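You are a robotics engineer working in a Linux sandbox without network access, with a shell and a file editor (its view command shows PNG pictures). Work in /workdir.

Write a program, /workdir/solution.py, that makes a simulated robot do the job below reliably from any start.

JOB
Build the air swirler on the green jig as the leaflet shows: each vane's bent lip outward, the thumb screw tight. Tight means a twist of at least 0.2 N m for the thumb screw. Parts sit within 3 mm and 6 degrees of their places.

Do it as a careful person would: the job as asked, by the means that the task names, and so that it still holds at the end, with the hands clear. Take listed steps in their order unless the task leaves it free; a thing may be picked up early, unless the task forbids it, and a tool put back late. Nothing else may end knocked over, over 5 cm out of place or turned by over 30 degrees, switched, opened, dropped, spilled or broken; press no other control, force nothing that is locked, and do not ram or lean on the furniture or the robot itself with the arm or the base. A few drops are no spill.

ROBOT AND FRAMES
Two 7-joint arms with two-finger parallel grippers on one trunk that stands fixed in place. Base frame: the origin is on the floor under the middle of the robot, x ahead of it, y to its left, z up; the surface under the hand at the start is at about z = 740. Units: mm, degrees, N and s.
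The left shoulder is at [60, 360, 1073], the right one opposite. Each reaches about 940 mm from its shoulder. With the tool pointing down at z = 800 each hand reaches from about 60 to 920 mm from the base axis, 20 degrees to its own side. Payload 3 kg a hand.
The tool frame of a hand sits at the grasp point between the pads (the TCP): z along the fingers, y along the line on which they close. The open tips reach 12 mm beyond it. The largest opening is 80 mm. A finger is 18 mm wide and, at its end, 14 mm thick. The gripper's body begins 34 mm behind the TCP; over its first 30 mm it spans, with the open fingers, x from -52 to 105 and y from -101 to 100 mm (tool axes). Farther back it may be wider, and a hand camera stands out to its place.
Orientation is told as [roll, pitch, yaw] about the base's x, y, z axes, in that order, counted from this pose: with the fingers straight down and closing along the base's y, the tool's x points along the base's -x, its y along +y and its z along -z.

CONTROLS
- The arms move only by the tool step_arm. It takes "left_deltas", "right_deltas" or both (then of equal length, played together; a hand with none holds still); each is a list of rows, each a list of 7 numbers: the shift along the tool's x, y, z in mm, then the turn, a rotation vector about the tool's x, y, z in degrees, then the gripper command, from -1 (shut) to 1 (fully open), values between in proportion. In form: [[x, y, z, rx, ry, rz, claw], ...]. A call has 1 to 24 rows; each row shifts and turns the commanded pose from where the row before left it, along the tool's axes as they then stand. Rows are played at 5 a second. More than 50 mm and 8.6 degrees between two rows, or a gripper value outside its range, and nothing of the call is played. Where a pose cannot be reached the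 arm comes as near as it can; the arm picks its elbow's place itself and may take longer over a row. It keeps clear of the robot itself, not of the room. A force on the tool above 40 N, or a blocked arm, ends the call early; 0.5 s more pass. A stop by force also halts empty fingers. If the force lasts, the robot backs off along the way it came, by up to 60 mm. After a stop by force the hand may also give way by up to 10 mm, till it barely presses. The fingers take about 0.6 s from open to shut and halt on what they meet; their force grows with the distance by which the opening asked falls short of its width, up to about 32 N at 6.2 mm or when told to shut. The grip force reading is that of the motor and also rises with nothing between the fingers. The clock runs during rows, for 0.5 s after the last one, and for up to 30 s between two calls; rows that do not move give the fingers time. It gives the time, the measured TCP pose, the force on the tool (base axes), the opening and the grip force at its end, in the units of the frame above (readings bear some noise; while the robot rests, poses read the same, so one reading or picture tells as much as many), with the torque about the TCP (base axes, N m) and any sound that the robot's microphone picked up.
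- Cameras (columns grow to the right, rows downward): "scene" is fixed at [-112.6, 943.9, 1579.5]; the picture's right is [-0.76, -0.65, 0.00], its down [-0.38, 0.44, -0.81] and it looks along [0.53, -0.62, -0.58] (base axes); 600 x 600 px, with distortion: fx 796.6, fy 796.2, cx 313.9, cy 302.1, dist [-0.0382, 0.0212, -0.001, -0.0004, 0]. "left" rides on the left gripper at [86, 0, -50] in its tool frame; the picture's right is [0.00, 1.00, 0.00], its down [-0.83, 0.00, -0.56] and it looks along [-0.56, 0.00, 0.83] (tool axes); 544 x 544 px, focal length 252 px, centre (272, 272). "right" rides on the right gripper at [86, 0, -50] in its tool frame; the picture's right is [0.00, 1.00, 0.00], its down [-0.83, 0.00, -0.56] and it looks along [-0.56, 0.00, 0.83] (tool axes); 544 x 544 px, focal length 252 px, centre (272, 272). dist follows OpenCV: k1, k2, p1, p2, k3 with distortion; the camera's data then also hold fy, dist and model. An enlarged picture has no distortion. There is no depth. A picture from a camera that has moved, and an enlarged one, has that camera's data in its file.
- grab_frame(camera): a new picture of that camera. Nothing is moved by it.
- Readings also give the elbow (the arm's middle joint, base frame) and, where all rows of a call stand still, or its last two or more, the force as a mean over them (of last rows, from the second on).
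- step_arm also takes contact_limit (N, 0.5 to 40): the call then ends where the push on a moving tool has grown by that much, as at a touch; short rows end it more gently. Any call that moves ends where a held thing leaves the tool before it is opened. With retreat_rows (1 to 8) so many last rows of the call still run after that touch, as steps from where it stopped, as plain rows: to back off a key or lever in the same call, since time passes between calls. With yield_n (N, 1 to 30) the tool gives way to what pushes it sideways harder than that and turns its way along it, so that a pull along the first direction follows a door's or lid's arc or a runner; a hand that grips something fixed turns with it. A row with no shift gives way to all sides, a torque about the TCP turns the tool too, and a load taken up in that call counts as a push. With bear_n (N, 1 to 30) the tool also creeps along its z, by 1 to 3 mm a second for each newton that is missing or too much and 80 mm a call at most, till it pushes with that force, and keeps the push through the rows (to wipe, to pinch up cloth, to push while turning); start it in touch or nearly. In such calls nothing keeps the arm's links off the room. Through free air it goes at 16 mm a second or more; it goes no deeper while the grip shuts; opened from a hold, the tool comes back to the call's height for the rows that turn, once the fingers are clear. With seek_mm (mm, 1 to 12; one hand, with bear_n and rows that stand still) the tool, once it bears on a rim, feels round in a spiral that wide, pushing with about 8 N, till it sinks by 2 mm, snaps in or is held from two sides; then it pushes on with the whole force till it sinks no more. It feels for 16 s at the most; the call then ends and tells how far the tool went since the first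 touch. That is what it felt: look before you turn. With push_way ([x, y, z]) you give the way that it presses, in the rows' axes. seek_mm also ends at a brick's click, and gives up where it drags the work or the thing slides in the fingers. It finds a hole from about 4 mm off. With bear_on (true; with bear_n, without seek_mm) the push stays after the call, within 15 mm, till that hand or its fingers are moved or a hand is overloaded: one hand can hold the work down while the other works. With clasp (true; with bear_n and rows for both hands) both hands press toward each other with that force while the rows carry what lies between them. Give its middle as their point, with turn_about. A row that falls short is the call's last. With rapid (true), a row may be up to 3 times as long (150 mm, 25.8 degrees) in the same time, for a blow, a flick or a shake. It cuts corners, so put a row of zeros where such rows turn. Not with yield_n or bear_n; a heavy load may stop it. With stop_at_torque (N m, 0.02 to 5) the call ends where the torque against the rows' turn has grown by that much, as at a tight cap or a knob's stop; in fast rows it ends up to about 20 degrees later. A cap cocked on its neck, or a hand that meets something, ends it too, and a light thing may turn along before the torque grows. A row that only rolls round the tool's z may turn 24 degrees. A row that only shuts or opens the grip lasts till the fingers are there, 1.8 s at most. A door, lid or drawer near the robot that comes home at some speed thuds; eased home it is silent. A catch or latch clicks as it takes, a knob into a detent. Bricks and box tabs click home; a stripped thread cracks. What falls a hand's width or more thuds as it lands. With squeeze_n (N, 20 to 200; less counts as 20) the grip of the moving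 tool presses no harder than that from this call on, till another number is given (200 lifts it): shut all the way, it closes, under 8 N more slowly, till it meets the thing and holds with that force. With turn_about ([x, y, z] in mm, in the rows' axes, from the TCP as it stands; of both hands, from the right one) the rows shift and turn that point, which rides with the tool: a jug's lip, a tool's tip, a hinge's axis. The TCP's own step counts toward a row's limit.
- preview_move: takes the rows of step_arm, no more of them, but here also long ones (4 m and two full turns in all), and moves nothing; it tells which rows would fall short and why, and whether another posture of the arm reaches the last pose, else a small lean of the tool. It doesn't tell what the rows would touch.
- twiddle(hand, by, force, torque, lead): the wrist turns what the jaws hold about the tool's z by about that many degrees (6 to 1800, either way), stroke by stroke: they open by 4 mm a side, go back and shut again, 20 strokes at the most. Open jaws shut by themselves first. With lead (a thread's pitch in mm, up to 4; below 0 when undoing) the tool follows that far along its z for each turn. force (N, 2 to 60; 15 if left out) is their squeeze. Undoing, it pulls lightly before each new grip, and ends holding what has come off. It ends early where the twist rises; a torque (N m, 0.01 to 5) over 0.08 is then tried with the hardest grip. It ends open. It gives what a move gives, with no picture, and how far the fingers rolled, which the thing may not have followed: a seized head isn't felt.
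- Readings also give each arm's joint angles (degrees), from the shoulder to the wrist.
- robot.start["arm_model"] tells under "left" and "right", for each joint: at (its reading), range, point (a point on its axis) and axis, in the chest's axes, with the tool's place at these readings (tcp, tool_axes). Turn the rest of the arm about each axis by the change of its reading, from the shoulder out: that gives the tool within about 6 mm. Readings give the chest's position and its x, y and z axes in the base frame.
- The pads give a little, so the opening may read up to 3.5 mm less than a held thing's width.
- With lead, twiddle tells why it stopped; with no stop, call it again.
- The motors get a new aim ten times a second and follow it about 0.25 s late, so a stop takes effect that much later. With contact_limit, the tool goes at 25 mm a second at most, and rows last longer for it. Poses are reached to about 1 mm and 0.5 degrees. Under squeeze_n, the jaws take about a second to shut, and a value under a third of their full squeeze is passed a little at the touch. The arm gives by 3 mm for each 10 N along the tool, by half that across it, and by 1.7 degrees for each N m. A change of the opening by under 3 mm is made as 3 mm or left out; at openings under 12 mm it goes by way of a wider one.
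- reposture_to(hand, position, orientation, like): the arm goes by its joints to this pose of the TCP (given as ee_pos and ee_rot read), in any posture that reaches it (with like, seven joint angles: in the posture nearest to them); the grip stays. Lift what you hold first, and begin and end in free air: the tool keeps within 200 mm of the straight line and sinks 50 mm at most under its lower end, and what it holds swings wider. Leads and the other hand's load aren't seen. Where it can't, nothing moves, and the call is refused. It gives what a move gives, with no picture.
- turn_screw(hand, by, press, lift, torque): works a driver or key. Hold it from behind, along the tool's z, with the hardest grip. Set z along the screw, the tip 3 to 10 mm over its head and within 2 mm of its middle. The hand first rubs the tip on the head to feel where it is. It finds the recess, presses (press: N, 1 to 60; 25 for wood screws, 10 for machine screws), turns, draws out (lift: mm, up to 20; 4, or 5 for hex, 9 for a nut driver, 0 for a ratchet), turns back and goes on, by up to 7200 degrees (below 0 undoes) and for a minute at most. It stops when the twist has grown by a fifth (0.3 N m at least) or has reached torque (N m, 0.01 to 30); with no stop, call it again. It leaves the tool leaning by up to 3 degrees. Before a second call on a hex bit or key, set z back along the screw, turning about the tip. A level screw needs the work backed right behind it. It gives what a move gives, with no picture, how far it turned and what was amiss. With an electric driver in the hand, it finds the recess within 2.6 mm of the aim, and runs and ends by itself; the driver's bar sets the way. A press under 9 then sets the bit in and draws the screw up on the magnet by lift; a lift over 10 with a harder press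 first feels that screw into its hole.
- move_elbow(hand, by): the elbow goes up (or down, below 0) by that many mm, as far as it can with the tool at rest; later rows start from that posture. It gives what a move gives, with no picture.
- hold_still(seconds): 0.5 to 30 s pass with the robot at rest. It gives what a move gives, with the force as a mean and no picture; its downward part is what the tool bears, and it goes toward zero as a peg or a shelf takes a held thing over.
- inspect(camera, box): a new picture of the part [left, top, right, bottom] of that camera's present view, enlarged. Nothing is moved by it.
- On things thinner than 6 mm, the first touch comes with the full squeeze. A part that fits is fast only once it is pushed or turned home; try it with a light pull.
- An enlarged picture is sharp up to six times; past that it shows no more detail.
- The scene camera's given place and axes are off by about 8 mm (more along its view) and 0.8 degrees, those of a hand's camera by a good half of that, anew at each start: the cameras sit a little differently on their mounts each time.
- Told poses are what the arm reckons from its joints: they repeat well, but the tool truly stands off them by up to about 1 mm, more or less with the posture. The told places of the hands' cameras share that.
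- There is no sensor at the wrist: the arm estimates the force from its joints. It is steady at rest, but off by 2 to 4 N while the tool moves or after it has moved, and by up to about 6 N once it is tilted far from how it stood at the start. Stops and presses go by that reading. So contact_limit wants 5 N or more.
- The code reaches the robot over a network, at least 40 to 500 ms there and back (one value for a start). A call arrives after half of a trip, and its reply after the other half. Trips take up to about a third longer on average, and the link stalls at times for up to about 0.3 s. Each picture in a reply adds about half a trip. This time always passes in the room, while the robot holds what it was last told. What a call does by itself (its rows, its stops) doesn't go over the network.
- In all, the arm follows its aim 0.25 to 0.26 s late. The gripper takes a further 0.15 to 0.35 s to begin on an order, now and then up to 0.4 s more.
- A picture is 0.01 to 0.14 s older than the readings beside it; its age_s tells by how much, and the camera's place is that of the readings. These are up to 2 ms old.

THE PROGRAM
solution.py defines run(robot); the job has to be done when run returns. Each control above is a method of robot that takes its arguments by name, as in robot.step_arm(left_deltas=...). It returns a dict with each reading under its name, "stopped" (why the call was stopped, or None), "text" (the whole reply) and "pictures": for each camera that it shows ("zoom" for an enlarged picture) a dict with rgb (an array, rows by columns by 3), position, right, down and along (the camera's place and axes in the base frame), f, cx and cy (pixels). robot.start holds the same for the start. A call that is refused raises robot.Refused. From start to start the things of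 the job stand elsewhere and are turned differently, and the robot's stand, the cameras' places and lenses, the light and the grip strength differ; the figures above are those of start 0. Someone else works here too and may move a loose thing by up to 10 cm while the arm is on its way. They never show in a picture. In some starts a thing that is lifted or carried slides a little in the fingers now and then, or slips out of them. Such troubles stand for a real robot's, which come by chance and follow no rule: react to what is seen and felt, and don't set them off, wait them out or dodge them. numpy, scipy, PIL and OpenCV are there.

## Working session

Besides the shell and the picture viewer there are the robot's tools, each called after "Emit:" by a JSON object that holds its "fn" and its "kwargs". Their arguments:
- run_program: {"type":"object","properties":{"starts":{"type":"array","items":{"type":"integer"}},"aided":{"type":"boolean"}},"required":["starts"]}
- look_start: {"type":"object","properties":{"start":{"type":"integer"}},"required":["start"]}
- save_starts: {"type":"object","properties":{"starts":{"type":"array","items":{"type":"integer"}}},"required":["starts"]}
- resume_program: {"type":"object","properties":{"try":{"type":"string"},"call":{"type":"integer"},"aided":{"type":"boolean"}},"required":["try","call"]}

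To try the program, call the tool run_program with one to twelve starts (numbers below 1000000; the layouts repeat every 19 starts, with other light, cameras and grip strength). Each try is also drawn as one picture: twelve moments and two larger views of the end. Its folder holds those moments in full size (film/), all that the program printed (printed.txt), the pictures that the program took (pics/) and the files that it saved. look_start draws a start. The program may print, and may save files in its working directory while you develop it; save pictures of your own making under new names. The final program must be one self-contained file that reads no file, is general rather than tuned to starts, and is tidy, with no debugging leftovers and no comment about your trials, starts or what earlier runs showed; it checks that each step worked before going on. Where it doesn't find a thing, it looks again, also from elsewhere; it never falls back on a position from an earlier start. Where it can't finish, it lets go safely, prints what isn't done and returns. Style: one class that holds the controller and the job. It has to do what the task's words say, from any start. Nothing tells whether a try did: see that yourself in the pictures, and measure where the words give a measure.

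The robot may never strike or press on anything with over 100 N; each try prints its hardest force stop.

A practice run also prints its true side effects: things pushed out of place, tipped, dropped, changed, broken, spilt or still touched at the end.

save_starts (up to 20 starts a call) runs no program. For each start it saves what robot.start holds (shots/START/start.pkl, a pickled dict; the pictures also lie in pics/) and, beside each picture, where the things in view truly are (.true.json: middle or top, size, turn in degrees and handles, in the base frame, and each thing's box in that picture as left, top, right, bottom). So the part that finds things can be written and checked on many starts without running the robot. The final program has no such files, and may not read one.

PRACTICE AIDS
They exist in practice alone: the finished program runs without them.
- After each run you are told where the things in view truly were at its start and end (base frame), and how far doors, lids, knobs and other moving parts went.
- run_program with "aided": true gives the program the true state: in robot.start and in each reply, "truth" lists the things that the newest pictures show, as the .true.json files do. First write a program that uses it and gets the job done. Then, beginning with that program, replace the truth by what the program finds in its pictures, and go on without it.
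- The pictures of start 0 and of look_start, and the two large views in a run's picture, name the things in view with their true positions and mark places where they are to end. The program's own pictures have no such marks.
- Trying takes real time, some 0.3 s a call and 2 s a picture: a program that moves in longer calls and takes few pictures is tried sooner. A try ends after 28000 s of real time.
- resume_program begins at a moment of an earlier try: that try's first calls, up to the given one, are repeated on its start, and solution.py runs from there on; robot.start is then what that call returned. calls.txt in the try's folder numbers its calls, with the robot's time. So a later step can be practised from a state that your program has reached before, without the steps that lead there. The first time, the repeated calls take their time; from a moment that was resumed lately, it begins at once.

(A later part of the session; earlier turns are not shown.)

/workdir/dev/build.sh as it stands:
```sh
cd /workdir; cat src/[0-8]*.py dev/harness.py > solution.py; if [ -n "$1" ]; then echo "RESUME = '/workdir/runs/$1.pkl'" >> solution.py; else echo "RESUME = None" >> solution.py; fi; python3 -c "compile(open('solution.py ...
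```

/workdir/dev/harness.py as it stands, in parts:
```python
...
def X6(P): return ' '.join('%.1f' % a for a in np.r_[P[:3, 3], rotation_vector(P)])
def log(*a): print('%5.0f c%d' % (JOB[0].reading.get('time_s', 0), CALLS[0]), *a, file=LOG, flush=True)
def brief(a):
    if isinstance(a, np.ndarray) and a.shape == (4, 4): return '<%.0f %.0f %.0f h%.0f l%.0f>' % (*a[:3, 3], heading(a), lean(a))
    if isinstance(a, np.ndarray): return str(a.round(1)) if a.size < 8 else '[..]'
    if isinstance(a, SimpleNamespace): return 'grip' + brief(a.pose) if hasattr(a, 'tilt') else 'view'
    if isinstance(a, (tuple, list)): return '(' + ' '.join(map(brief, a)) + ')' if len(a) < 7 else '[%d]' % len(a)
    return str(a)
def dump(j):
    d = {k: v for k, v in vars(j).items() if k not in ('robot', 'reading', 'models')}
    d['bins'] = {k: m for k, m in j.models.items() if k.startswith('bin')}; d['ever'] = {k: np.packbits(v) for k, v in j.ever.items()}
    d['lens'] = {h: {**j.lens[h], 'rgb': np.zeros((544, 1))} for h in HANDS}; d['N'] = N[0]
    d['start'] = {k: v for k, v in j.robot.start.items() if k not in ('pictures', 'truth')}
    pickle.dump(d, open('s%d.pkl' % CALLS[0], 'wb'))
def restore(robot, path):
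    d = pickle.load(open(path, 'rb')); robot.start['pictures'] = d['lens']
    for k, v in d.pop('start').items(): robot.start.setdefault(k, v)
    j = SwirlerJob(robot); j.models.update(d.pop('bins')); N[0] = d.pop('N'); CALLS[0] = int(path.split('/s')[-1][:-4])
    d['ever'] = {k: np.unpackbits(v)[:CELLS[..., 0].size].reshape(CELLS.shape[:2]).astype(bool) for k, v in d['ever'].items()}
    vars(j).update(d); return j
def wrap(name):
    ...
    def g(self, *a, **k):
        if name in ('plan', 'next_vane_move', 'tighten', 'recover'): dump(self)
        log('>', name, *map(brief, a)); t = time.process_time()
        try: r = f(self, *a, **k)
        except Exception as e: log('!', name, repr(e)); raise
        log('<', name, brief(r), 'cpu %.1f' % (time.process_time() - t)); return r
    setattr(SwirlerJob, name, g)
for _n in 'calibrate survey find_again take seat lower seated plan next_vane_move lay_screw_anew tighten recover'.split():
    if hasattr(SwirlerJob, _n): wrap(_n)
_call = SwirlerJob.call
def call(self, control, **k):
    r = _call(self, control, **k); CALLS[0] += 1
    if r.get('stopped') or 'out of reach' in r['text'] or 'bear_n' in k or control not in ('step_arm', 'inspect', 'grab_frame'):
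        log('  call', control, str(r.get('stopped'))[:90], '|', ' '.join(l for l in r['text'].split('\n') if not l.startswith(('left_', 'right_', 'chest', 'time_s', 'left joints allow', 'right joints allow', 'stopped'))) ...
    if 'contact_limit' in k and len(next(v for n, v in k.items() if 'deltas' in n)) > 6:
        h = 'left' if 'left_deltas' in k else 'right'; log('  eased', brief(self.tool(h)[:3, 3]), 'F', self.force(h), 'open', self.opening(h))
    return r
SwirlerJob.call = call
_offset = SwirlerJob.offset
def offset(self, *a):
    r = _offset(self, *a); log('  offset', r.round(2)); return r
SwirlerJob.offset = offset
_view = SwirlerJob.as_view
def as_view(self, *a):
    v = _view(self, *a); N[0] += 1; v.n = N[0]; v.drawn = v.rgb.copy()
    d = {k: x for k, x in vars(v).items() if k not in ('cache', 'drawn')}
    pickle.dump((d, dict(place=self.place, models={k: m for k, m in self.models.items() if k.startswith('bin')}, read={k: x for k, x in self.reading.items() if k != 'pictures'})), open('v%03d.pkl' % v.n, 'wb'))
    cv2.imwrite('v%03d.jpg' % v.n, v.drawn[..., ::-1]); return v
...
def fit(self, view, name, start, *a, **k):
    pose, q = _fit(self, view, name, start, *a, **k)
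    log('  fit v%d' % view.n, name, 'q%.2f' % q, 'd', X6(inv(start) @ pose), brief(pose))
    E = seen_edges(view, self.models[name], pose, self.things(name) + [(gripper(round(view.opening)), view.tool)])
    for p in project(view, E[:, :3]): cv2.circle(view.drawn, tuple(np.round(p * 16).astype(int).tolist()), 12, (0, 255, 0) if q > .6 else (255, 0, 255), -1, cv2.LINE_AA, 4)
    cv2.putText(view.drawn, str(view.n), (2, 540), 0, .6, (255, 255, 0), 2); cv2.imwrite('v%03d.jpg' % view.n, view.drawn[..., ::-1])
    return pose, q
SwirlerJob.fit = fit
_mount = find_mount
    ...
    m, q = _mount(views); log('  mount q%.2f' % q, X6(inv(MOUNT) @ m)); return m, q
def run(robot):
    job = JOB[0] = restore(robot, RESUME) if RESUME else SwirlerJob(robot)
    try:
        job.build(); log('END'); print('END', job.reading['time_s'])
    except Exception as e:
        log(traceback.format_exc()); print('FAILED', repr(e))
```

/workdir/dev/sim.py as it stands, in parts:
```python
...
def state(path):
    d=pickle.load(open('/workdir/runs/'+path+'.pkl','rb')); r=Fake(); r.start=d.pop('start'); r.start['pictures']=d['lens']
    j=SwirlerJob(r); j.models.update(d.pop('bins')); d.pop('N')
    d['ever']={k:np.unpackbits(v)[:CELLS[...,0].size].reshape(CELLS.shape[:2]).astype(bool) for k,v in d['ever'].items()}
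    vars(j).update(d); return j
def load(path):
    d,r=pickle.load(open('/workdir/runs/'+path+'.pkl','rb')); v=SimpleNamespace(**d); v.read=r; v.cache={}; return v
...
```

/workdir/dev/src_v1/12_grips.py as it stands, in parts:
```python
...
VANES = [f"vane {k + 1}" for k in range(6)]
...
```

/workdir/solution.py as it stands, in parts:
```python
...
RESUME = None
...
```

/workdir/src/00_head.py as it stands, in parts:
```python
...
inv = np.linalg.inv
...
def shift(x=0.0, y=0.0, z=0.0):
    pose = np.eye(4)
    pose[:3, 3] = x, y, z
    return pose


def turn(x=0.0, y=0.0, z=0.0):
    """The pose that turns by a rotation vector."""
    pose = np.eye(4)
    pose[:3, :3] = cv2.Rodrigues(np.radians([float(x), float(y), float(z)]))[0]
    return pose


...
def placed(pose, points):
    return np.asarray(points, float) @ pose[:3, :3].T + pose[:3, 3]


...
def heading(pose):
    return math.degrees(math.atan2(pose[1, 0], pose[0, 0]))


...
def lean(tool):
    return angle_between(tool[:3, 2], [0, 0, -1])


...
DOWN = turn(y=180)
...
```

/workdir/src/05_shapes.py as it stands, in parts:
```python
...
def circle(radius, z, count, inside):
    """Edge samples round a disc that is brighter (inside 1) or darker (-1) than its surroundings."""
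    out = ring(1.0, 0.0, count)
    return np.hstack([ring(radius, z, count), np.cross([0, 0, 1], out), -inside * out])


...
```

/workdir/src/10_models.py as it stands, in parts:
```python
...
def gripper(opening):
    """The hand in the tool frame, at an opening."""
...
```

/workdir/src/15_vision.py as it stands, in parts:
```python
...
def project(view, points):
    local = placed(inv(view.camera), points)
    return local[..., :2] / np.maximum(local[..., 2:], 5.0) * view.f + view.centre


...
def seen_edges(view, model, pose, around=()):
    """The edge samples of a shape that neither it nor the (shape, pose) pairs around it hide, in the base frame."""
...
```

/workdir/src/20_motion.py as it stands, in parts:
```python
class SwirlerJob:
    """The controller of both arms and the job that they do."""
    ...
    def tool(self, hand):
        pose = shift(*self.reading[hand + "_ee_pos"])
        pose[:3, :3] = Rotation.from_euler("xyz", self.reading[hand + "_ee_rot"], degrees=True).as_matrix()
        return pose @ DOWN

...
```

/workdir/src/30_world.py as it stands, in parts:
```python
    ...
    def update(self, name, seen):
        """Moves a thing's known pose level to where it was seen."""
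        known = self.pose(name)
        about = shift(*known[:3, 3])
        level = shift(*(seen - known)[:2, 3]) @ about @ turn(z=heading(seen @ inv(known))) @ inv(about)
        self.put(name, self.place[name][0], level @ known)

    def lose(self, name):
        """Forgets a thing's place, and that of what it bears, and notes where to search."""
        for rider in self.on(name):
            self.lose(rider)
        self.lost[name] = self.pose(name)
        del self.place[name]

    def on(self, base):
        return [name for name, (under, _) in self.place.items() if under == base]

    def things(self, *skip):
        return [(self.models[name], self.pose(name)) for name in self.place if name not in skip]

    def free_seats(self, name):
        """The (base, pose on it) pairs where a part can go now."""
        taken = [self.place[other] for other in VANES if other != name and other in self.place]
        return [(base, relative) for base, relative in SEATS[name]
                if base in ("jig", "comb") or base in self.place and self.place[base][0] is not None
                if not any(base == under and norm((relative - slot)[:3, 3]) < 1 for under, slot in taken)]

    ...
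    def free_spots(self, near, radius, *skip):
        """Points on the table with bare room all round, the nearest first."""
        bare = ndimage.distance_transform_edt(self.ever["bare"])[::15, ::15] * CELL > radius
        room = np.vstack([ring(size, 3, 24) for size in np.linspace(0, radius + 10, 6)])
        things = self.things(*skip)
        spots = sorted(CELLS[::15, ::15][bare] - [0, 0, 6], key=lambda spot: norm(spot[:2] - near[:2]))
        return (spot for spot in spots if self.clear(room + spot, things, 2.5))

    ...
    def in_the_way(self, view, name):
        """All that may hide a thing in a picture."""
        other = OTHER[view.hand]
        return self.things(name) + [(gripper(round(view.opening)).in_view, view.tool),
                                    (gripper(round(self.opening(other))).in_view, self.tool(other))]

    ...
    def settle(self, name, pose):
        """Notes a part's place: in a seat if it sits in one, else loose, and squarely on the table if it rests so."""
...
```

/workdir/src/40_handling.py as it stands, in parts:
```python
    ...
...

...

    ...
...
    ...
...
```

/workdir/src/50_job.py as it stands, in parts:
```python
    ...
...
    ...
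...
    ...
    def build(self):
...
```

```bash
cat > src/40_handling.py <<'EOF'

    # ---------------------------------------------------------------- getting about

    def hand_points(self, hand):
        """Points on the hand and on what it holds, with room for that to slide, in the tool frame."""
        lower = inv(self.tool(hand)) @ shift(z=-12)
        return np.vstack([gripper(round(self.opening(hand))).points]
                         + [placed(way @ self.pose(name), self.models[name].points)
                            for name in self.on(hand) for way in (inv(self.tool(hand)), lower)])

    def route(self, hand, goal):
        """Way points to a goal: up, over everything in the way, and down."""
        start, points, things = self.aim[hand], self.hand_points(hand), self.things(*self.on(hand))
        lowest = max(start[2, 3], goal[2, 3])
        for heights in [(start[2, 3], goal[2, 3])] + [(z, z) for z in np.arange(lowest, max(lowest, HIGH) + 50, 10)]:
            ends = []
            for end, z in zip((start, goal), heights):
                end = shift(z=z - end[2, 3]) @ end
                inward = unit((self.arm[hand].points[0] - end[:3, 3]) * [1, 1, 0])
                ends.append(shift(*inward * np.clip(3 - self.posture(hand, end)[1], 0, 40)) @ end)
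            poses = ends[:1] + self.path(hand, *ends, 14, 7)
            if (all(self.clear(placed(pose, points), things, 7) for pose in poses)
                    and all(self.posture(hand, pose)[1] > 0.5 for pose in poses[1::3])):
                return [*ends, goal]
        raise RuntimeError(f"no free way for the {hand} hand")

    def travel(self, hand, goal, alone=True):
        """Takes a hand to a pose through free air, with the other hand out of its way if it is to work alone."""
        if alone:
            self.park(OTHER[hand])
        for _ in range(3):
            arrived = self.move(hand, *self.route(hand, goal))
            self.check_load(hand)
            error = inv(goal) @ self.tool(hand)
            if arrived or norm(error[:3, 3]) < 3 and norm(rotation_vector(error)) < 2:
                return
        raise RuntimeError(f"the {hand} hand did not get where it should")

    def travel_open(self, hand, goal, opening, alone=True):
        if abs(self.opening(hand) - opening) > 1.5:
            self.set_opening(hand, opening, rest=0)
        self.travel(hand, goal, alone)

    def park(self, hand):
        if norm((self.aim[hand] - PARKED[hand])[:3, 3]) > 30:
            self.travel(hand, PARKED[hand], alone=False)

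    def check_load(self, hand):
        for name in self.on(hand):
            if self.opening(hand) < self.grip[hand].width * 0.5:
                self.lose(name)
                raise RuntimeError(f"the {name} slipped out of the fingers")

    # ---------------------------------------------------------------- planning

    def workable(self, hand, pose, grip, things, rise):
        """Whether the open hand can come to a pose and leave it, and lift its load that high from there."""
        points = gripper(grip.opening).points
        return (all(self.clear(placed(pose @ shift(z=-back), points), things, 1.2) for back in (0, 8, 16, 28, 45, 75))
                and all(self.reaches(hand, end) for end in (pose, shift(z=rise) @ pose, pose @ STANDOFF)))

    def holds(self, name, grips, skip=()):
        """The (cost, hand, grip) by which a thing can be taken where it is, the easiest first."""
        pose, things = self.pose(name), self.things(*skip)
        options = [(self.strain(hand, pose @ grip.pose), hand, grip) for hand in HANDS for grip in grips]
        return ((cost, hand, grip) for cost, hand, grip in sorted(options, key=lambda option: option[0])
                if cost < math.inf and self.workable(hand, pose @ grip.pose, grip, things, 30))

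    def deliveries(self, name, holds, seats):
        """The (hand, grip, base, pose on it) by which a thing so held can be seated, the easiest first."""
        things = self.things(name)
        options = [(cost + self.strain(hand, self.pose(base) @ relative @ grip.pose), hand, grip, base, relative)
                   for cost, hand, grip in holds for base, relative in seats]
        return ((hand, grip, base, relative) for cost, hand, grip, base, relative in sorted(options, key=lambda o: o[0])
                if cost < math.inf and self.workable(hand, self.pose(base) @ relative @ grip.pose, grip, things, 35))

    def plan(self, name, grips, seats):
        return next(self.deliveries(name, itertools.islice(self.holds(name, grips), 60), seats), None)

    # ---------------------------------------------------------------- taking

    def ease(self, hand, goal, stride, limit):
        """Moves straight to a goal and stops at a touch."""
        return self.move(hand, goal, stride=stride, contact_limit=limit)

    def offset(self, hand, goal, point):
        """How far a point of the tool frame is from where it would be with the tool at the goal."""
        return placed(self.tool(hand), point) - placed(goal, point)

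    def line_up(self, hand, stages, point, tolerance):
        """Goes through the stages, making up for the joints' friction; gives that correction, or None at a touch."""
        trim = np.zeros(3)
        for count, stage in enumerate(stages + stages[-1:] * 3, 1):
            if not self.ease(hand, shift(*trim) @ stage, 5 if count > 1 else 20, 12):
                return None
            miss = self.offset(hand, stage, point)
            if count >= len(stages) and norm(miss[:2]) < tolerance:
                break
            trim = np.clip(trim - np.where(np.abs(miss) > 0.2, 0.8 * miss, 0), [-3, -3, -1], [3, 3, 1])
        return shift(*trim)

    def look_before_taking(self, hand, name):
        """Where the thing is seen from the hand's present pose; it is searched for if it isn't there."""
        base, slot = self.place[name]
        if base is None:
            seen = self.sighting(self.close_up(hand, name), name)
        else:
            view = self.close_up(hand, base, name)
            under = self.sighting(view, base)
            if under is None and base == "comb":
                self.find_comb()
                raise RuntimeError("the comb had been moved")
            start = (self.pose(base) if under is None else under) @ slot
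            seen, quality = self.fit(view, name, start, [0.5, 0.5, 0.3, 0.7, 0.5, 0.7], axes=start)
            if quality < 0.65 and base == "comb":
                leaning, better = self.fit(view, name, start, [0.5, 0.8, 0.3, 2, 0.5, 1.5], 0, 18, 0.8,
                                           start @ shift(z=-3) @ turn(y=90), start)
                seen, quality = (leaning, better) if better > quality + 0.1 else (seen, quality)
            seen = seen if quality > 0.45 else None
        if seen is None:
            self.lose(name)
            raise RuntimeError(f"the {name} is not where it was")
        return seen

    def grasp(self, hand, name, seen, grip):
        """Closes in on a thing from the standoff and grips it; gives its pose in the fingers, or None."""
        goal = seen @ grip.pose
        trim = self.line_up(hand, [goal @ shift(z=-back) for back in (34, 26)], [0, 0, 0], 0.6)
        if trim is None or not self.ease(hand, trim @ goal @ shift(z=-0.3 * grip.dip), 5, 10):
            self.move(hand, goal @ STANDOFF, stride=20)
            return None
        if grip.dip and not self.ease(hand, trim @ goal @ shift(z=grip.dip), 0.8, 6):
            self.move(hand, self.aim[hand] @ shift(z=-0.2), rest=0)
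        self.set_opening(hand, 0, rest=2)
        if not max(grip.width - 4.5, 1.5) < self.opening(hand) < grip.width + 1.5:
            self.release(hand, grip.opening)
            return None
        self.grip[hand] = grip
        x, _, z = (inv(self.tool(hand)) @ goal)[:3, 3]
        return shift(x, 0, z) @ inv(grip.pose)

    def take(self, hand, name, grip):
        """Grips a thing and lifts it."""
        self.travel_open(hand, self.pose(name) @ grip.pose @ STANDOFF, grip.opening)
        seen = self.look_before_taking(hand, name)
        if not self.reaches(hand, seen @ grip.pose, 0):
            raise RuntimeError(f"the {name} is out of the {hand} hand's reach")
        held = self.grasp(hand, name, seen, grip)
        if held is None:
            self.lose(name)
            raise RuntimeError(f"the fingers did not get hold of the {name}")
        self.place[name] = hand, held
        self.move(hand, shift(z=12) @ self.aim[hand], stride=4, rest=0)
        self.check_load(hand)

    def release(self, hand, opening):
        self.set_opening(hand, opening, rest=2)
        self.move(hand, self.aim[hand] @ shift(z=-20), stride=7, rest=0)
        self.move(hand, self.aim[hand] @ shift(z=20) @ STANDOFF, stride=28)

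    def see_load(self, view, name):
        """Measures how a thing sits in the fingers, where it may have slid down."""
        start, model = self.pose(name), self.models[name]
        slides = np.array([shift(z=-down) @ start for down in range(0, 20, 2)])
        if name in VANES and not self.grip[view.hand].dip:
            against = np.minimum(evidence(view, name, self.in_the_way(view, name), 0), 0)
            gains = cover(view, against, *facets(model.solids, 6000), slides)
            start = slides[gains.argmax() if gains.max() > gains[0] + 14 else 0]
            pose, quality = self.fit(view, name, start, [0.8, 0.4, 0.8, 1, 0.6, 1], axes=start)
        else:
            pose, quality = self.fit(view, name, start, [2] * 6)
            for other in slides[2::2] if quality < 0.8 else []:
                other, better = self.fit(view, name, other, [2] * 6)
                pose, quality = (other, better) if better > quality + 0.12 else (pose, quality)
            if quality < 0.6:
                other, better = self.fit(view, name, start, [2] * 6, 9, 20, 1.5, view.tool @ turn(x=90))
                pose, quality = (other, better) if better > quality + 0.12 else (pose, quality)
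        self.put(name, view.hand, pose if quality > 0.5 else start)

    # ---------------------------------------------------------------- seating

    def seat(self, hand, name, base, relative, sway=np.eye(4)):
        """Lowers the held thing into its seat on a base, guided by pictures and by touch, and lets it go."""
        entry, foot = ENTRY[name], [37.6 if name == "thumb screw" else 0, 0, 0]
        for attempt in range(5):
            if attempt in (2, 4) and name in VANES:
                self.show(hand, name)
            hover = shift(z=entry + 20) @ self.pose(base) @ relative @ sway @ inv(self.place[name][1])
            self.travel(hand, hover)
            view = self.close_up(hand, name, base, margin=3)
            self.see_load(view, name)
            seen = self.sighting(view, base, 3, 1.5)
            if seen is None and base == "comb":
                raise RuntimeError("the comb is not where it was")
            goal = (self.pose(base) if seen is None else seen) @ relative @ sway @ inv(self.place[name][1])
            if self.lower(hand, goal, entry, placed(self.place[name][1], foot)):
                self.place[name] = base, relative
                self.release(hand, self.grip[hand].opening)
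                return self.check_seated(self.close_up(hand, name, base), name)
            rise = max(5.0, entry + 8 - self.offset(hand, goal, [0, 0, 0])[2])
            self.move(hand, shift(z=rise) @ self.aim[hand], stride=5, rest=0)
            self.check_load(hand)
        raise RuntimeError(f"the {name} would not go into its seat")

    def lower(self, hand, goal, entry, foot):
        """Goes down to the goal, keeping a point of the tool frame on its line; True if it got there."""
        trim = self.line_up(hand, [shift(z=entry + height) @ goal for height in (7, 4.5, 2.2)], foot, 0.45)
        if trim is not None:
            self.ease(hand, trim @ shift(z=-1.2) @ goal, 1.5, 12)
        self.check_load(hand)
        if 2.8 < self.offset(hand, goal, foot)[2] < entry + 4:
            self.press(hand, 9, seek_mm=4)
            self.check_load(hand)
        return self.offset(hand, goal, foot)[2] < 2.8

    def press(self, hand, force, **options):
        """Bears straight down with a force."""
        self.play(hand, [self.aim[hand]] * 4, bear_n=force, push_way=(-self.aim[hand][2, :3]).tolist(), **options)
        self.aim[hand] = self.tool(hand)

    def check_seated(self, view, name):
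        """Counts a part as lost unless the picture shows it in its seat."""
        base, relative = self.place[name]
        seen = self.sighting(view, base, 2, 1)
        expected = (self.pose(base) if seen is None else seen) @ relative
        pose, quality = self.fit(view, name, expected, [1.5] * 6)
        apart, turned = mismatch(self.models[name], expected, pose)
        if quality < 0.45 or apart > 3 or turned > 4:
            self.lose(name)

    def lay(self, hand, name, pose):
        """Sets the held thing down on the table."""
        self.travel(hand, shift(z=24) @ pose @ inv(self.place[name][1]))
        self.see_load(self.close_up(hand, name), name)
        goal = pose @ inv(self.place[name][1])
        if self.ease(hand, shift(z=7) @ goal, 5, 10):
            self.ease(hand, shift(z=-3) @ goal, 1.2, 7)
        self.check_load(hand)
        self.settle(name, shift(*(self.pose(name) - pose)[:2, 3]) @ pose)
        self.release(hand, self.grip[hand].opening)

    def set_aside(self, hand, name):
        """Sets the held thing down as it is, on the nearest free spot."""
        held, points = self.pose(name), self.models[name].points
        held = shift(*-held[:2, 3], -placed(held, points)[:, 2].min()) @ held
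        for spot in self.free_spots(self.pose(name)[:3, 3], self.models[name].radius + 25, name):
            tool = shift(*spot) @ held @ inv(self.place[name][1])
            if self.workable(hand, shift(z=3) @ tool, self.grip[hand], self.things(name), 30):
                self.lay(hand, name, shift(*spot) @ held)
                return self.lose(name)
        raise RuntimeError(f"there is no room to set the {name} down")

    # ---------------------------------------------------------------- from hand to hand

    def meeting(self, name, holds):
        """A pose of a thing in free air at which both hands reach the poses on it that they are given."""
        down = unit(holds["left"][:3, 2] + holds["right"][:3, 2])
        across = unit(holds["right"][:3, 2] - holds["left"][:3, 2])
        between = inv(frame(np.cross(down, across), across, -down, self.models[name].middle))
        spots = [*itertools.islice(self.free_spots(np.array([540, 0]), 45, name), 1), np.array([540, 0, TABLE])]
        for spot, yaw, pitch in itertools.product(spots, (0, 25, -25), (0, -20)):
            pose = shift(*spot[:2], 915) @ turn(z=yaw) @ turn(y=pitch) @ between
            if all(self.reaches(hand, pose @ hold @ shift(z=-back), 20)
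                   for hand, hold in holds.items() for back in (0, 170)):
                return pose
        return None

    def hands_fit(self, name, hold, giving, taking):
        """Whether a second hand can grip a thing that one holds from this pose on it, and the first can then leave."""
        giver = gripper(giving.opening)
        points = placed(taking.pose, gripper(taking.opening).points)
        return (angle_between(hold[:3, 2], taking.pose[:3, 2]) < 135
                and self.clear(placed(inv(taking.pose), placed(hold, gripper(round(giving.width)).points)),
                               [(gripper(taking.opening), shift(z=-back)) for back in (0, 20, 50)], 3, -math.inf)
                and self.clear(points, [(giver, hold @ shift(z=-back)) for back in (0, 20, 50)], 3, -math.inf))

    def plan_hand_over(self, name, seats):
        """The (hand, grip) that takes a thing, and the other hand's (hand, grip, base, pose on it) that seats it."""
        holds = list(itertools.islice(self.holds(name, LOOSE_GRIPS[name]), 60))
        for taker in sorted({OTHER[hand] for _, hand, _ in holds}):
            tried = set()
            for delivery in self.deliveries(name, [(0, taker, grip) for grip in GRIPS[name]], seats):
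                taking = delivery[1]
                if id(taking) in tried:
                    continue
                tried.add(id(taking))
                for _, giver, giving in holds:
                    if (giver != taker and self.hands_fit(name, giving.pose, giving, taking)
                            and self.meeting(name, {giver: giving.pose, taker: taking.pose}) is not None):
                        return (giver, giving), delivery
        return None

    def meet(self, hand, name, other_pose, opening):
        """Holds a thing out, and brings the other hand to the standoff of a pose on it."""
        other = OTHER[hand]
        meeting = self.meeting(name, {hand: inv(self.place[name][1]), other: other_pose})
        if meeting is None:
            raise RuntimeError("the hands cannot meet")
        self.travel(hand, meeting @ inv(self.place[name][1]))
        self.see_load(self.close_up(hand, name), name)
        self.travel_open(other, self.pose(name) @ other_pose @ shift(z=-170), opening, alone=False)
        self.move(other, self.pose(name) @ other_pose @ STANDOFF, stride=25)

    def part_hands(self, hand):
        self.move(hand, self.aim[hand] @ shift(z=-95), rest=0)
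        self.park(hand)

    def hand_over(self, giver, name, grip):
        taker = OTHER[giver]
        self.meet(giver, name, grip.pose, grip.opening)
        self.set_opening(giver, 0, rest=0)
        held = None
        if (self.opening(giver) > self.grip[giver].width / 2
                and self.hands_fit(name, inv(self.place[name][1]), self.grip[giver], grip)):
            seen, quality = self.fit(self.close_up(taker, name), name, self.pose(name), [1.5] * 3 + [0.7] * 3, 3, 0, 1, self.tool(taker))
            held = self.grasp(taker, name, seen if quality > 0.45 else self.pose(name), grip)
        if held is None:
            self.part_hands(taker)
            self.check_load(giver)
            raise RuntimeError(f"the {name} could not be handed over")
        self.place[name] = taker, held
        self.release(giver, self.grip[giver].opening + 4)
        self.part_hands(giver)
        self.set_opening(taker, 0, rest=0)
        self.check_load(taker)

    def show(self, hand, name):
        """Measures how a vane sits in the fingers with the other hand's camera, which sees its face."""
        other, hold = OTHER[hand], inv(self.place[name][1])
        faces = [shift(z=6) @ inv(lying) @ turn(z=spin) @ DOWN @ turn(y=tilt)
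                 for lying in (LIP_UP, LIP_DOWN) for spin, tilt in ((90, 15), (-90, -15))]
        face = next((face for face in faces if placed(face, [86, 0, 0])[2] < 0
                     and self.meeting(name, {hand: hold, other: face}) is not None), None)
        if face is None:
            return
        self.meet(hand, name, face, 80)
        start = self.pose(name)
        pose, quality = self.fit(self.close_up(other, name, margin=20), name, start, [3, 0.7, 3, 0.5, 4, 0.5],
                                 16, 30, 1.5, start @ shift(z=30) @ turn(x=90), start)
        if quality > 0.5:
            self.put(name, hand, pose)
        self.part_hands(other)
EOF
cat > src/50_job.py <<'EOF'

    # ---------------------------------------------------------------- bringing a part to its seat

    def bring(self, name):
        """Makes one move that takes a loose part to its seat or nearer to that; False if none is to be had."""
        seats = self.free_seats(name)
        plan = self.plan(name, GRIPS[name], seats)
        if plan:
            hand, grip, base, relative = plan
            self.take(hand, name, grip)
            self.seat(hand, name, base, relative)
            return True
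        plan = self.plan_regrip(name, seats)
        if plan:
            (giver, giving), (taker, taking, base, relative) = plan
            self.take(giver, name, giving)
            self.hand_over(giver, name, taking)
            self.seat(taker, name, base, relative)
            return True
        plan = self.plan_laying(name, seats)
        if plan:
            hand, grip, _, pose = plan
            self.take(hand, name, grip)
            self.lay(hand, name, pose)
        return plan is not None

    def plan_regrip(self, name, seats):
        """A hand-over for a part that lies on the wrong side; a vane goes back to the comb if it can."""
        if name in VANES:
            return (self.plan_hand_over(name, [seat for seat in seats if seat[0] == "comb"])
                    or self.plan_hand_over(name, [seat for seat in seats if seat[0] != "comb"]))
        if name == "flame cone" and self.pose(name)[2, 2] < 0.7:
            return self.plan_hand_over(name, seats[::3])
        return None

    def plan_laying(self, name, seats):
        """A way to lay a part on a free spot from which it can be brought to its seat."""
        place, holds = self.place[name], list(itertools.islice(self.holds(name, LOOSE_GRIPS[name]), 40))
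        spots = self.free_spots(np.array([560, self.pose(name)[1, 3] / 3]), self.models[name].radius + 20, name)
        for spot, yaw in itertools.product(itertools.islice(spots, 40 * bool(holds)), (0, 45, -45, 90, -90, 135, -135, 180)):
            rests = [(None, shift(*spot) @ turn(z=yaw) @ rest) for rest in RESTS[name]]
            plan = next(self.deliveries(name, holds, rests), None)
            if plan:
                self.settle(name, plan[3])
                good = self.plan(name, GRIPS[name], seats) or self.plan_regrip(name, seats)
                self.place[name] = place
                if good:
                    return plan
        return None

    # ---------------------------------------------------------------- the vanes

    def next_vane_move(self):
        """The first move of the shortest relay that fills the hardest free slot: vane, hand, grip, base, slot."""
        slots, ways = SEATS[VANES[0]], GRIPS[VANES[0]]
        spots = np.array([(self.pose(base) @ slot)[:3, 3] for base, slot in slots])
        same = norm(spots[:, None] - spots, axis=-1) < 1
        holder = {i: name for i, (base, slot) in enumerate(slots) for name in self.on(base)
                  if np.allclose(self.place[name][1], slot)}
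        taken = same[list(holder)].any(0)
        sources = [i for i in holder if slots[i][0] == "comb"]
        targets = [i for i, (base, _) in enumerate(slots) if base != "comb" and not taken[i]]
        costs = np.array([[[self.strain(hand, self.pose(base) @ slot @ grip.pose) for grip in ways] for hand in HANDS]
                          for base, slot in slots])
        checked = set()
        while True:
            hops = costs[:, None] + costs[None] + 60
            hop = np.where(taken & ~same, math.inf, hops.min(axis=(2, 3)))
            hop[12:] = math.inf
            total, before = shortest_path(np.where(np.isfinite(hop), hop, 0), return_predecessors=True)
            relays = []
            for target in targets:
                source, chain = min(sources, key=lambda i: total[i, target]), [target]
                if total[source, target] < math.inf:
                    while chain[0] != source:
                        chain.insert(0, before[source, chain[0]])
                    uses = [(i, *np.unravel_index(hops[a, b].argmin(), costs.shape[1:]))
                            for a, b in zip(chain, chain[1:]) for i in (a, b)]
                    relays.append((total[source, target], uses))
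            if not relays:
                raise RuntimeError("no hand can bring a vane to its slot")
            fresh = {use for _, uses in relays for use in uses} - checked
            if not fresh:
                (source, h, g), (target, _, _), *_ = max(relays)[1]
                return holder[source], HANDS[h], ways[g], *slots[target]
            for i, h, g in fresh:
                sway = self.sway(HANDS[h], *slots[i], ways[g])
                if sway is not SWAYS[0]:
                    costs[i, h, g] += math.inf if sway is None else 150
            checked |= fresh

    def sway(self, hand, base, slot, grip):
        """How a vane must lean within a slot's play for the hand to reach it there; None if that doesn't help."""
        for sway in SWAYS if base == "back plate" else SWAYS[:1]:
            if self.workable(hand, self.pose(base) @ slot @ sway @ grip.pose, grip, self.things(), 30):
                return sway
        return None

    def move_comb_vane(self):
        name, hand, grip, base, slot = self.next_vane_move()
        sway = self.sway(hand, base, slot, grip)
        self.take(hand, name, grip)
        self.seat(hand, name, base, slot, sway)

    def make_room(self, name):
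        """Moves away a standing vane that keeps the hands from a fallen one."""
        racked, placed_vanes = self.on("comb"), self.on("back plate")
        if racked and any(self.holds(name, LOOSE_GRIPS[name], racked)):
            self.move_comb_vane()
        else:
            fallen = placed(self.pose(name), self.models[name].middle)
            for other in sorted(placed_vanes, key=lambda other: norm(self.pose(other)[:3, 3] - fallen)):
                plan = self.plan(other, GRIPS[other], [seat for seat in self.free_seats(other) if seat[0] == "comb"])
                if plan and any(self.holds(name, LOOSE_GRIPS[name], racked + placed_vanes)):
                    hand, grip, base, slot = plan
                    self.take(hand, other, grip)
                    self.seat(hand, other, base, slot)
                    break
            else:
                raise RuntimeError(f"no hand can take {name} where it lies")
        self.lose(name)

    def check_vanes(self):
        """Looks at all six vanes before the shroud hides them."""
        plate = self.pose("back plate")
        stands = [(hand, shift(*plate[:2, 3], TABLE) @ pose) for pose in VIEWPOINTS[2:] for hand in HANDS]
        hand, pose = next(stand for stand in stands if self.reaches(*stand, 8))
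        self.travel_open(hand, pose, 80)
        view = self.close_up(hand, "back plate", *VANES)
        for name in VANES:
            self.check_seated(view, name)
        self.checked.add("vanes")

    # ---------------------------------------------------------------- the screw

    def tighten(self):
        """Turns the screw down from above till it resists with well over the twist that counts as tight."""
        name = "thumb screw"
        head = shift(*self.pose(name)[:3, 3])
        options = sorted(itertools.product(HANDS, TURNING_GRIPS), key=lambda o: self.strain(o[0], head @ o[1].pose))
        hand, grip = next(((hand, grip) for hand, grip in options
                           if self.workable(hand, head @ grip.pose, grip, self.things(), 0)), (None, None))
        if hand is None:
            raise RuntimeError("no hand can turn the thumb screw")
        self.travel_open(hand, head @ grip.pose @ STANDOFF, grip.opening)
        self.sighting(self.close_up(hand, name, "flame cone"), "flame cone", 2)
        goal = shift(*self.pose(name)[:3, 3]) @ grip.pose
        trim = self.line_up(hand, [goal @ shift(z=-back) for back in (24, 16)], [0, 0, 0], 0.5)
        sunk, reply = 0.0, {"stopped": None}
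        for _ in range(5):
            if trim is None or reply["stopped"] or not self.ease(hand, trim @ goal @ shift(z=sunk), 5, 10):
                break
            reply = self.call("twiddle", hand=hand, by=1400, force=15, torque=0.35, lead=THREAD_LEAD)
            self.aim[hand] = self.tool(hand)
            sunk = min(THREAD_TRAVEL, sunk + reply["fingers rolled"] / 360 * THREAD_LEAD)
            self.set_opening(hand, grip.opening, rest=0)
        self.move(hand, shift(z=25) @ self.aim[hand], stride=9, rest=0)
        self.move(hand, goal @ STANDOFF)
        view = self.close_up(hand, name, "flame cone")
        self.sighting(view, "flame cone", 2)
        for down in (0, 4, THREAD_TRAVEL):
            self.fit(view, name, shift(z=-down) @ self.pose(name), [0.4, 0.4, 1.5, 0.5, 0.5, 0.5])
        if not reply["stopped"]:
            raise RuntimeError("the thumb screw did not get tight")
        self.checked.add("tight")

    # ---------------------------------------------------------------- the job

    def prepare(self):
        for hand in HANDS:
            self.move(hand, shift(z=max(0.0, HIGH - self.aim[hand][2, 3])) @ self.aim[hand], rest=0)
            self.park(hand)
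        for hand in HANDS:
            self.calibrate(hand)
        self.survey()
        self.checked.add("survey")

    def undone(self):
        """What is still to do, in the leaflet's order."""
        parts = ["back plate", *VANES, "shroud plate", "flame cone", "thumb screw"]
        return ([name for name in parts if name not in self.on(SEATS[name][-1][0])]
                + ["tightening"] * ("tight" not in self.checked))

    def clear_hands(self):
        """After a setback: sets down what a hand still holds, and lifts the empty hands off the work."""
        for hand in HANDS:
            for name in self.on(hand):
                self.set_aside(hand, name)
            if self.aim[hand][2, 3] < TABLE + 150:
                self.move(hand, shift(z=50) @ self.aim[hand], stride=15, rest=0)

    def next_step(self):
        name = self.undone()[0]
        fallen = [vane for vane in VANES if vane in self.on(None)]
        if "survey" not in self.checked:
            self.prepare()
        elif self.lost:
            self.locate(next(reversed(self.lost)))
        elif name in VANES:
            self.checked.discard("vanes")
            if not fallen:
                self.move_comb_vane()
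            elif not any(self.bring(vane) for vane in fallen):
                self.make_room(fallen[0])
        elif name == "shroud plate" and "vanes" not in self.checked:
            self.check_vanes()
        elif name == "tightening":
            self.tighten()
        elif not self.bring(name):
            raise RuntimeError(f"no hand can bring the {name} to its seat")

    def build(self):
        """Works step by step from what is known, and takes up the work anew after each setback."""
        setbacks, troubled = [], False
        for _ in range(150):
            if not self.undone() or len(setbacks) > 25 or setbacks[-4:] == setbacks[-1:] * 4 != []:
                break
            try:
                if troubled:
                    self.clear_hands()
                troubled = False
                self.next_step()
            except (RuntimeError, self.robot.Refused) as trouble:
                setbacks.append(str(trouble))
                troubled = True
                log("SETBACK", trouble)
        try:
            self.clear_hands()
            for hand in HANDS:
                self.park(hand)
        except (RuntimeError, self.robot.Refused) as trouble:
            print("The hands could not be cleared:", trouble)
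        if self.undone():
            print("Not done:", ", ".join(self.undone()), "-", *setbacks[-1:])
EOF
grep -n "fingers rolled" runs/016_start38/log.txt | head -2 | cut -c1-300
```

```text
334:  510 c277   call twiddle None | fingers rolled: 1070.0 strokes: 7
340:  591 c285   call twiddle None | fingers rolled: 1070.0 strokes: 7
```

```bash
cd /workdir; cat > dev/ed.py <<'EOF'
def sub(p,a,b,n=1):
    p='/workdir/'+p; s=open(p).read(); assert a in s,(p,a); open(p,'w').write(s.replace(a,b) if n==0 else s.replace(a,b,n))
def cut(p,a,b,new):
    p='/workdir/'+p; s=open(p).read(); i=s.index(a); k=s.index(b,i) if b else len(s); open(p,'w').write(s[:i]+new+s[k:])
EOF
cd dev; python3 - <<'EOF'
from ed import *
sub('src/40_handling.py','itertools.islice(self.holds(name, grips), 60), seats), None)','self.holds(name, grips), seats), None)')
cut('src/40_handling.py','    def set_aside','    # ---------------------------------------------------------------- from hand','''    def set_aside(self, hand, name):
        """Sets the held thing down on the nearest free spot, in a resting pose or as it is."""
        held, model = self.pose(name), self.models[name]
        rests = RESTS[name] + [shift(*-held[:2, 3], -placed(held, model.points)[:, 2].min()) @ held]
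        for spot in self.free_spots(held[:3, 3], model.radius + 25, name):
            poses = [(None, shift(*spot) @ turn(z=yaw) @ rest) for rest in rests for yaw in range(0, 360, 45)]
            for _, _, _, pose in self.deliveries(name, [(0, hand, self.grip[hand])], poses):
                self.lay(hand, name, pose)
                return self.lose(name)
        raise RuntimeError(f"there is no room to set the {name} down")

''')
cut('src/40_handling.py','        faces = [shift(z=6)','        face = next','''        faces = [shift(z=10) @ inv(lying) @ turn(z=spin) @ DOWN for lying in (LIP_UP, LIP_DOWN) for spin in (90, -90)]
''')
h='dev/harness.py'
sub(h,"return '<%.0f %.0f %.0f h%.0f l%.0f>' % (*a[:3, 3], heading(a), lean(a))","return '<%.0f %.0f %.0f h%.0f l%.0f>' % (*a[:3, 3], heading(a), min(lean(a), 180 - lean(a)))")
sub(h,"if hasattr(a, 'tilt')","if hasattr(a, 'dip')")
sub(h,"    vars(j).update(d); return j","    d.setdefault('checked', {'survey'}); d['grip'] = d['grip'] if isinstance(d.get('grip'), dict) else {}\n    vars(j).update(d); return j")
sub(h,"if name in ('plan', 'next_vane_move', 'tighten', 'recover'): dump(self)\n","if name == 'next_step': dump(self); return f(self)\n")
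sub(h,"'calibrate survey find_again take seat lower seated plan next_vane_move lay_screw_anew tighten recover'","'next_step calibrate survey find_comb take seat lower bring plan_laying locate hand_over show lay set_aside make_room check_vanes lose tighten drag'")
sub(h,"log('<', name, brief(r), 'cpu %.1f' % (time.process_time() - t)); return r","t = time.process_time() - t\n        if r is not None or t > 8: log('<', name, brief(r), 'cpu %.1f' % t)\n        return r")
sub(h,"if k not in ('cache', 'drawn')}","if k not in ('cache', 'drawn', 'around')}")
sub(h,"self.things(name) + [(gripper(round(view.opening)), view.tool)])","self.in_the_way(view, name))")
sub(h,"    r = _call(self, control, **k); CALLS[0] += 1\n","""    h = 'left' if 'left_deltas' in k else 'right'
    if DROP[0] and control == 'step_arm' and len(k) == 1 and self.on(h) and TRAVEL[0] and len(k[h + '_deltas']) > 6 and RNG[0].random() < DROP[0] * (1 if self.on(h)[0] in VANES else DROP[1]) * (0.3 if self.grip[h].dip else 1):
        rows = k[h + '_deltas']; n = RNG[0].integers(0, len(rows) - 2); wide = min(1., (self.grip[h].width + 14) / 40 - 1)
        rows = rows[:n] + [r[:6] + [wide] for r in rows[n:n + 2]] + [[0] * 6 + [wide]]
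        _call(self, control, **{h + '_deltas': rows[:24]}); r = _call(self, control, **{h + '_deltas': [[0] * 6 + [-1.]] * 3}); CALLS[0] += 2
        log('DROPPED', self.on(h)[0], brief(self.tool(h))); return {**r, 'stopped': 'dropped'}
    r = _call(self, control, **k); CALLS[0] += 1
""")
sub(h,"_call = SwirlerJob.call\n","""_call = SwirlerJob.call; DROP = [0, 1]; RNG = [None]; TRAVEL = [0]
_travel = SwirlerJob.travel
def travel(self, *a, **k):
    TRAVEL[0] += 1
    try: return _travel(self, *a, **k)
    finally: TRAVEL[0] -= 1
SwirlerJob.travel = travel
_best = best_pose
def best_pose(views, name, model, *a):
    pose, q = _best(views, name, model, *a); log('  best v%d' % views[0].n, name, 'q%.2f' % q, brief(placed(pose, model.middle)), X6(pose))
    for view in views: paint(view, model, pose, view.around, q)
    return pose, q
def paint(view, model, pose, around, q):
    for p in project(view, seen_edges(view, model, pose, around)[:, :3]): cv2.circle(view.drawn, tuple(np.round(p * 16).astype(int).tolist()), 12, (0, 255, 0) if q > .5 else (255, 0, 255), -1, cv2.LINE_AA, 4)
    cv2.imwrite('v%03d.jpg' % view.n, view.drawn[..., ::-1])
""")
cut(h,"    E = seen_edges(view, self.models[name]","    return pose, q\nSwirlerJob.fit","    paint(view, self.models[name], pose, self.in_the_way(view, name), q)\n")
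cut(h,"def run(robot):",None,'''def go(job):
    RNG[0] = np.random.default_rng(int(abs(job.reading['left_ee_pos'][0] * 1000 + job.reading['right_ee_pos'][1] * 77)))
    try:
        job.build(); log('END'); print('END', job.reading['time_s'])
    except Exception as e:
        log(traceback.format_exc()); print('CRASH', repr(e))
def run(robot):
    JOB[0] = restore(robot, RESUME) if RESUME else SwirlerJob(robot); go(JOB[0])
''')
sub('dev/sim.py',"    vars(j).update(d); return j","    d['grip'] = d['grip'] if isinstance(d.get('grip'), dict) else {}\n    vars(j).update(d); return j")
EOF
cat > l2.py <<'EOF'
from sim import *
for run,name,c in (('017_start44','vane 3',(738,109)),('018_start47','vane 5',(744,-221)),('019_start52','vane 6',(553,-17)),('020_start56','vane 2',(651,120))):
    j=state(max(glob.glob('/workdir/runs/%s/s*.pkl'%run))[14:-4]); V=[load(p[14:-4]) for p in sorted(glob.glob('/workdir/runs/%s/v*.pkl'%run))][:4]
    for v in V: v.around=j.things(name)+[(gripper(80).in_view,v.tool)]
    t=time.time(); p,q=best_pose(V,name,j.models[name],np.array([*c,760.]),126); print(run,X6(p),'%.2f %.1fs'%(q,time.time()-t))
    j.settle(name,p); t=time.time(); H=list(j.holds(name,LOOSE_GRIPS[name])); print('  holds',len(H),[(round(c),h,round(g.width),X6(g.pose)[:3]) for c,h,g in H[:3]],'%.1fs'%(time.time()-t))
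    t=time.time(); P=j.plan_regrip(name,j.free_seats(name)); print('  regrip',P and (P[0][0],X6(P[0][1].pose),P[1][0],X6(P[1][1].pose),P[1][2]),'%.1fs'%(time.time()-t))
    if not P: t=time.time(); P=j.plan_laying(name,j.free_seats(name)); print('  lay',P and (P[0],X6(P[1].pose),X6(P[3])),'%.1fs'%(time.time()-t))
EOF
python3 l2.py
```

```text
017_start44 [ 725.1  116.4  763.1   -2.9  121.3 -112.2] 0.55 3.1s
  holds 0 [] 0.1s
  regrip None 0.1s
  lay None 0.1s
018_start47 [ 774.1 -243.6  751.7  -91.7    0.6    5.5] 0.44 2.6s
  holds 0 [] 0.0s
  regrip None 0.1s
  lay None 0.0s
019_start52 [528.8 -58.1 744.8 -66.3 -69.   56.3] 0.72 2.6s
  holds 26 [(0, 'right', 36, array([21.9, -7.2, 17.8])), (0, 'right', 50, array([  1.7, -10.5,  17.8])), (0, 'left', 50, array([  1.7, -10.5,  17.8]))] 0.6s
  regrip ('right', array([  5.6,  -9.8,   6. , -75.9,  64.8,  75.9]), 'left', array([ -1.5,   0. ,  32.8,   0. , 180. ,   0. ]), 'comb') 0.8s
020_start56 [ 661.8  115.6  765.4  -47.5   94.1 -110.7] 0.48 3.0s
  holds 0 [] 0.2s
  regrip None 0.3s
  lay None 0.2s
```

```bash
cd /workdir; ls; ls src dev; wc -l src/*.py
```

```text
dev
mont.py
pics
runs
shots
solution.py
src
start0
dev:
ba.py
ba3.pkl
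base.py
build.sh
c1.py
c2.py
c3.py
c4.py
c5.py
c6.py
c7.py
c8.py
collect.py
core.py
e1.py
e2.py
e3.py
e4.py
ed.py
exp.py
g1.py
g2.py
g3.py
g4.py
g5.py
g6.py
g7.py
h1.py
h2.py
harness.py
jigs.py
l1.py
l2.py
mk.sh
sim.py
src_v1
t1.py
t2.py
t3.py
tile.py
util.py

src:
00_head.py
05_shapes.py
10_models.py
12_grips.py
15_vision.py
17_survey.py
18_locate.py
20_motion.py
25_pictures.py
30_world.py
40_handling.py
50_job.py
   79 src/00_head.py
  146 src/05_shapes.py
   83 src/10_models.py
   85 src/12_grips.py
  132 src/15_vision.py
   90 src/17_survey.py
  110 src/18_locate.py
  145 src/20_motion.py
   23 src/25_pictures.py
  223 src/30_world.py
  341 src/40_handling.py
  234 src/50_job.py
 1691 total
```

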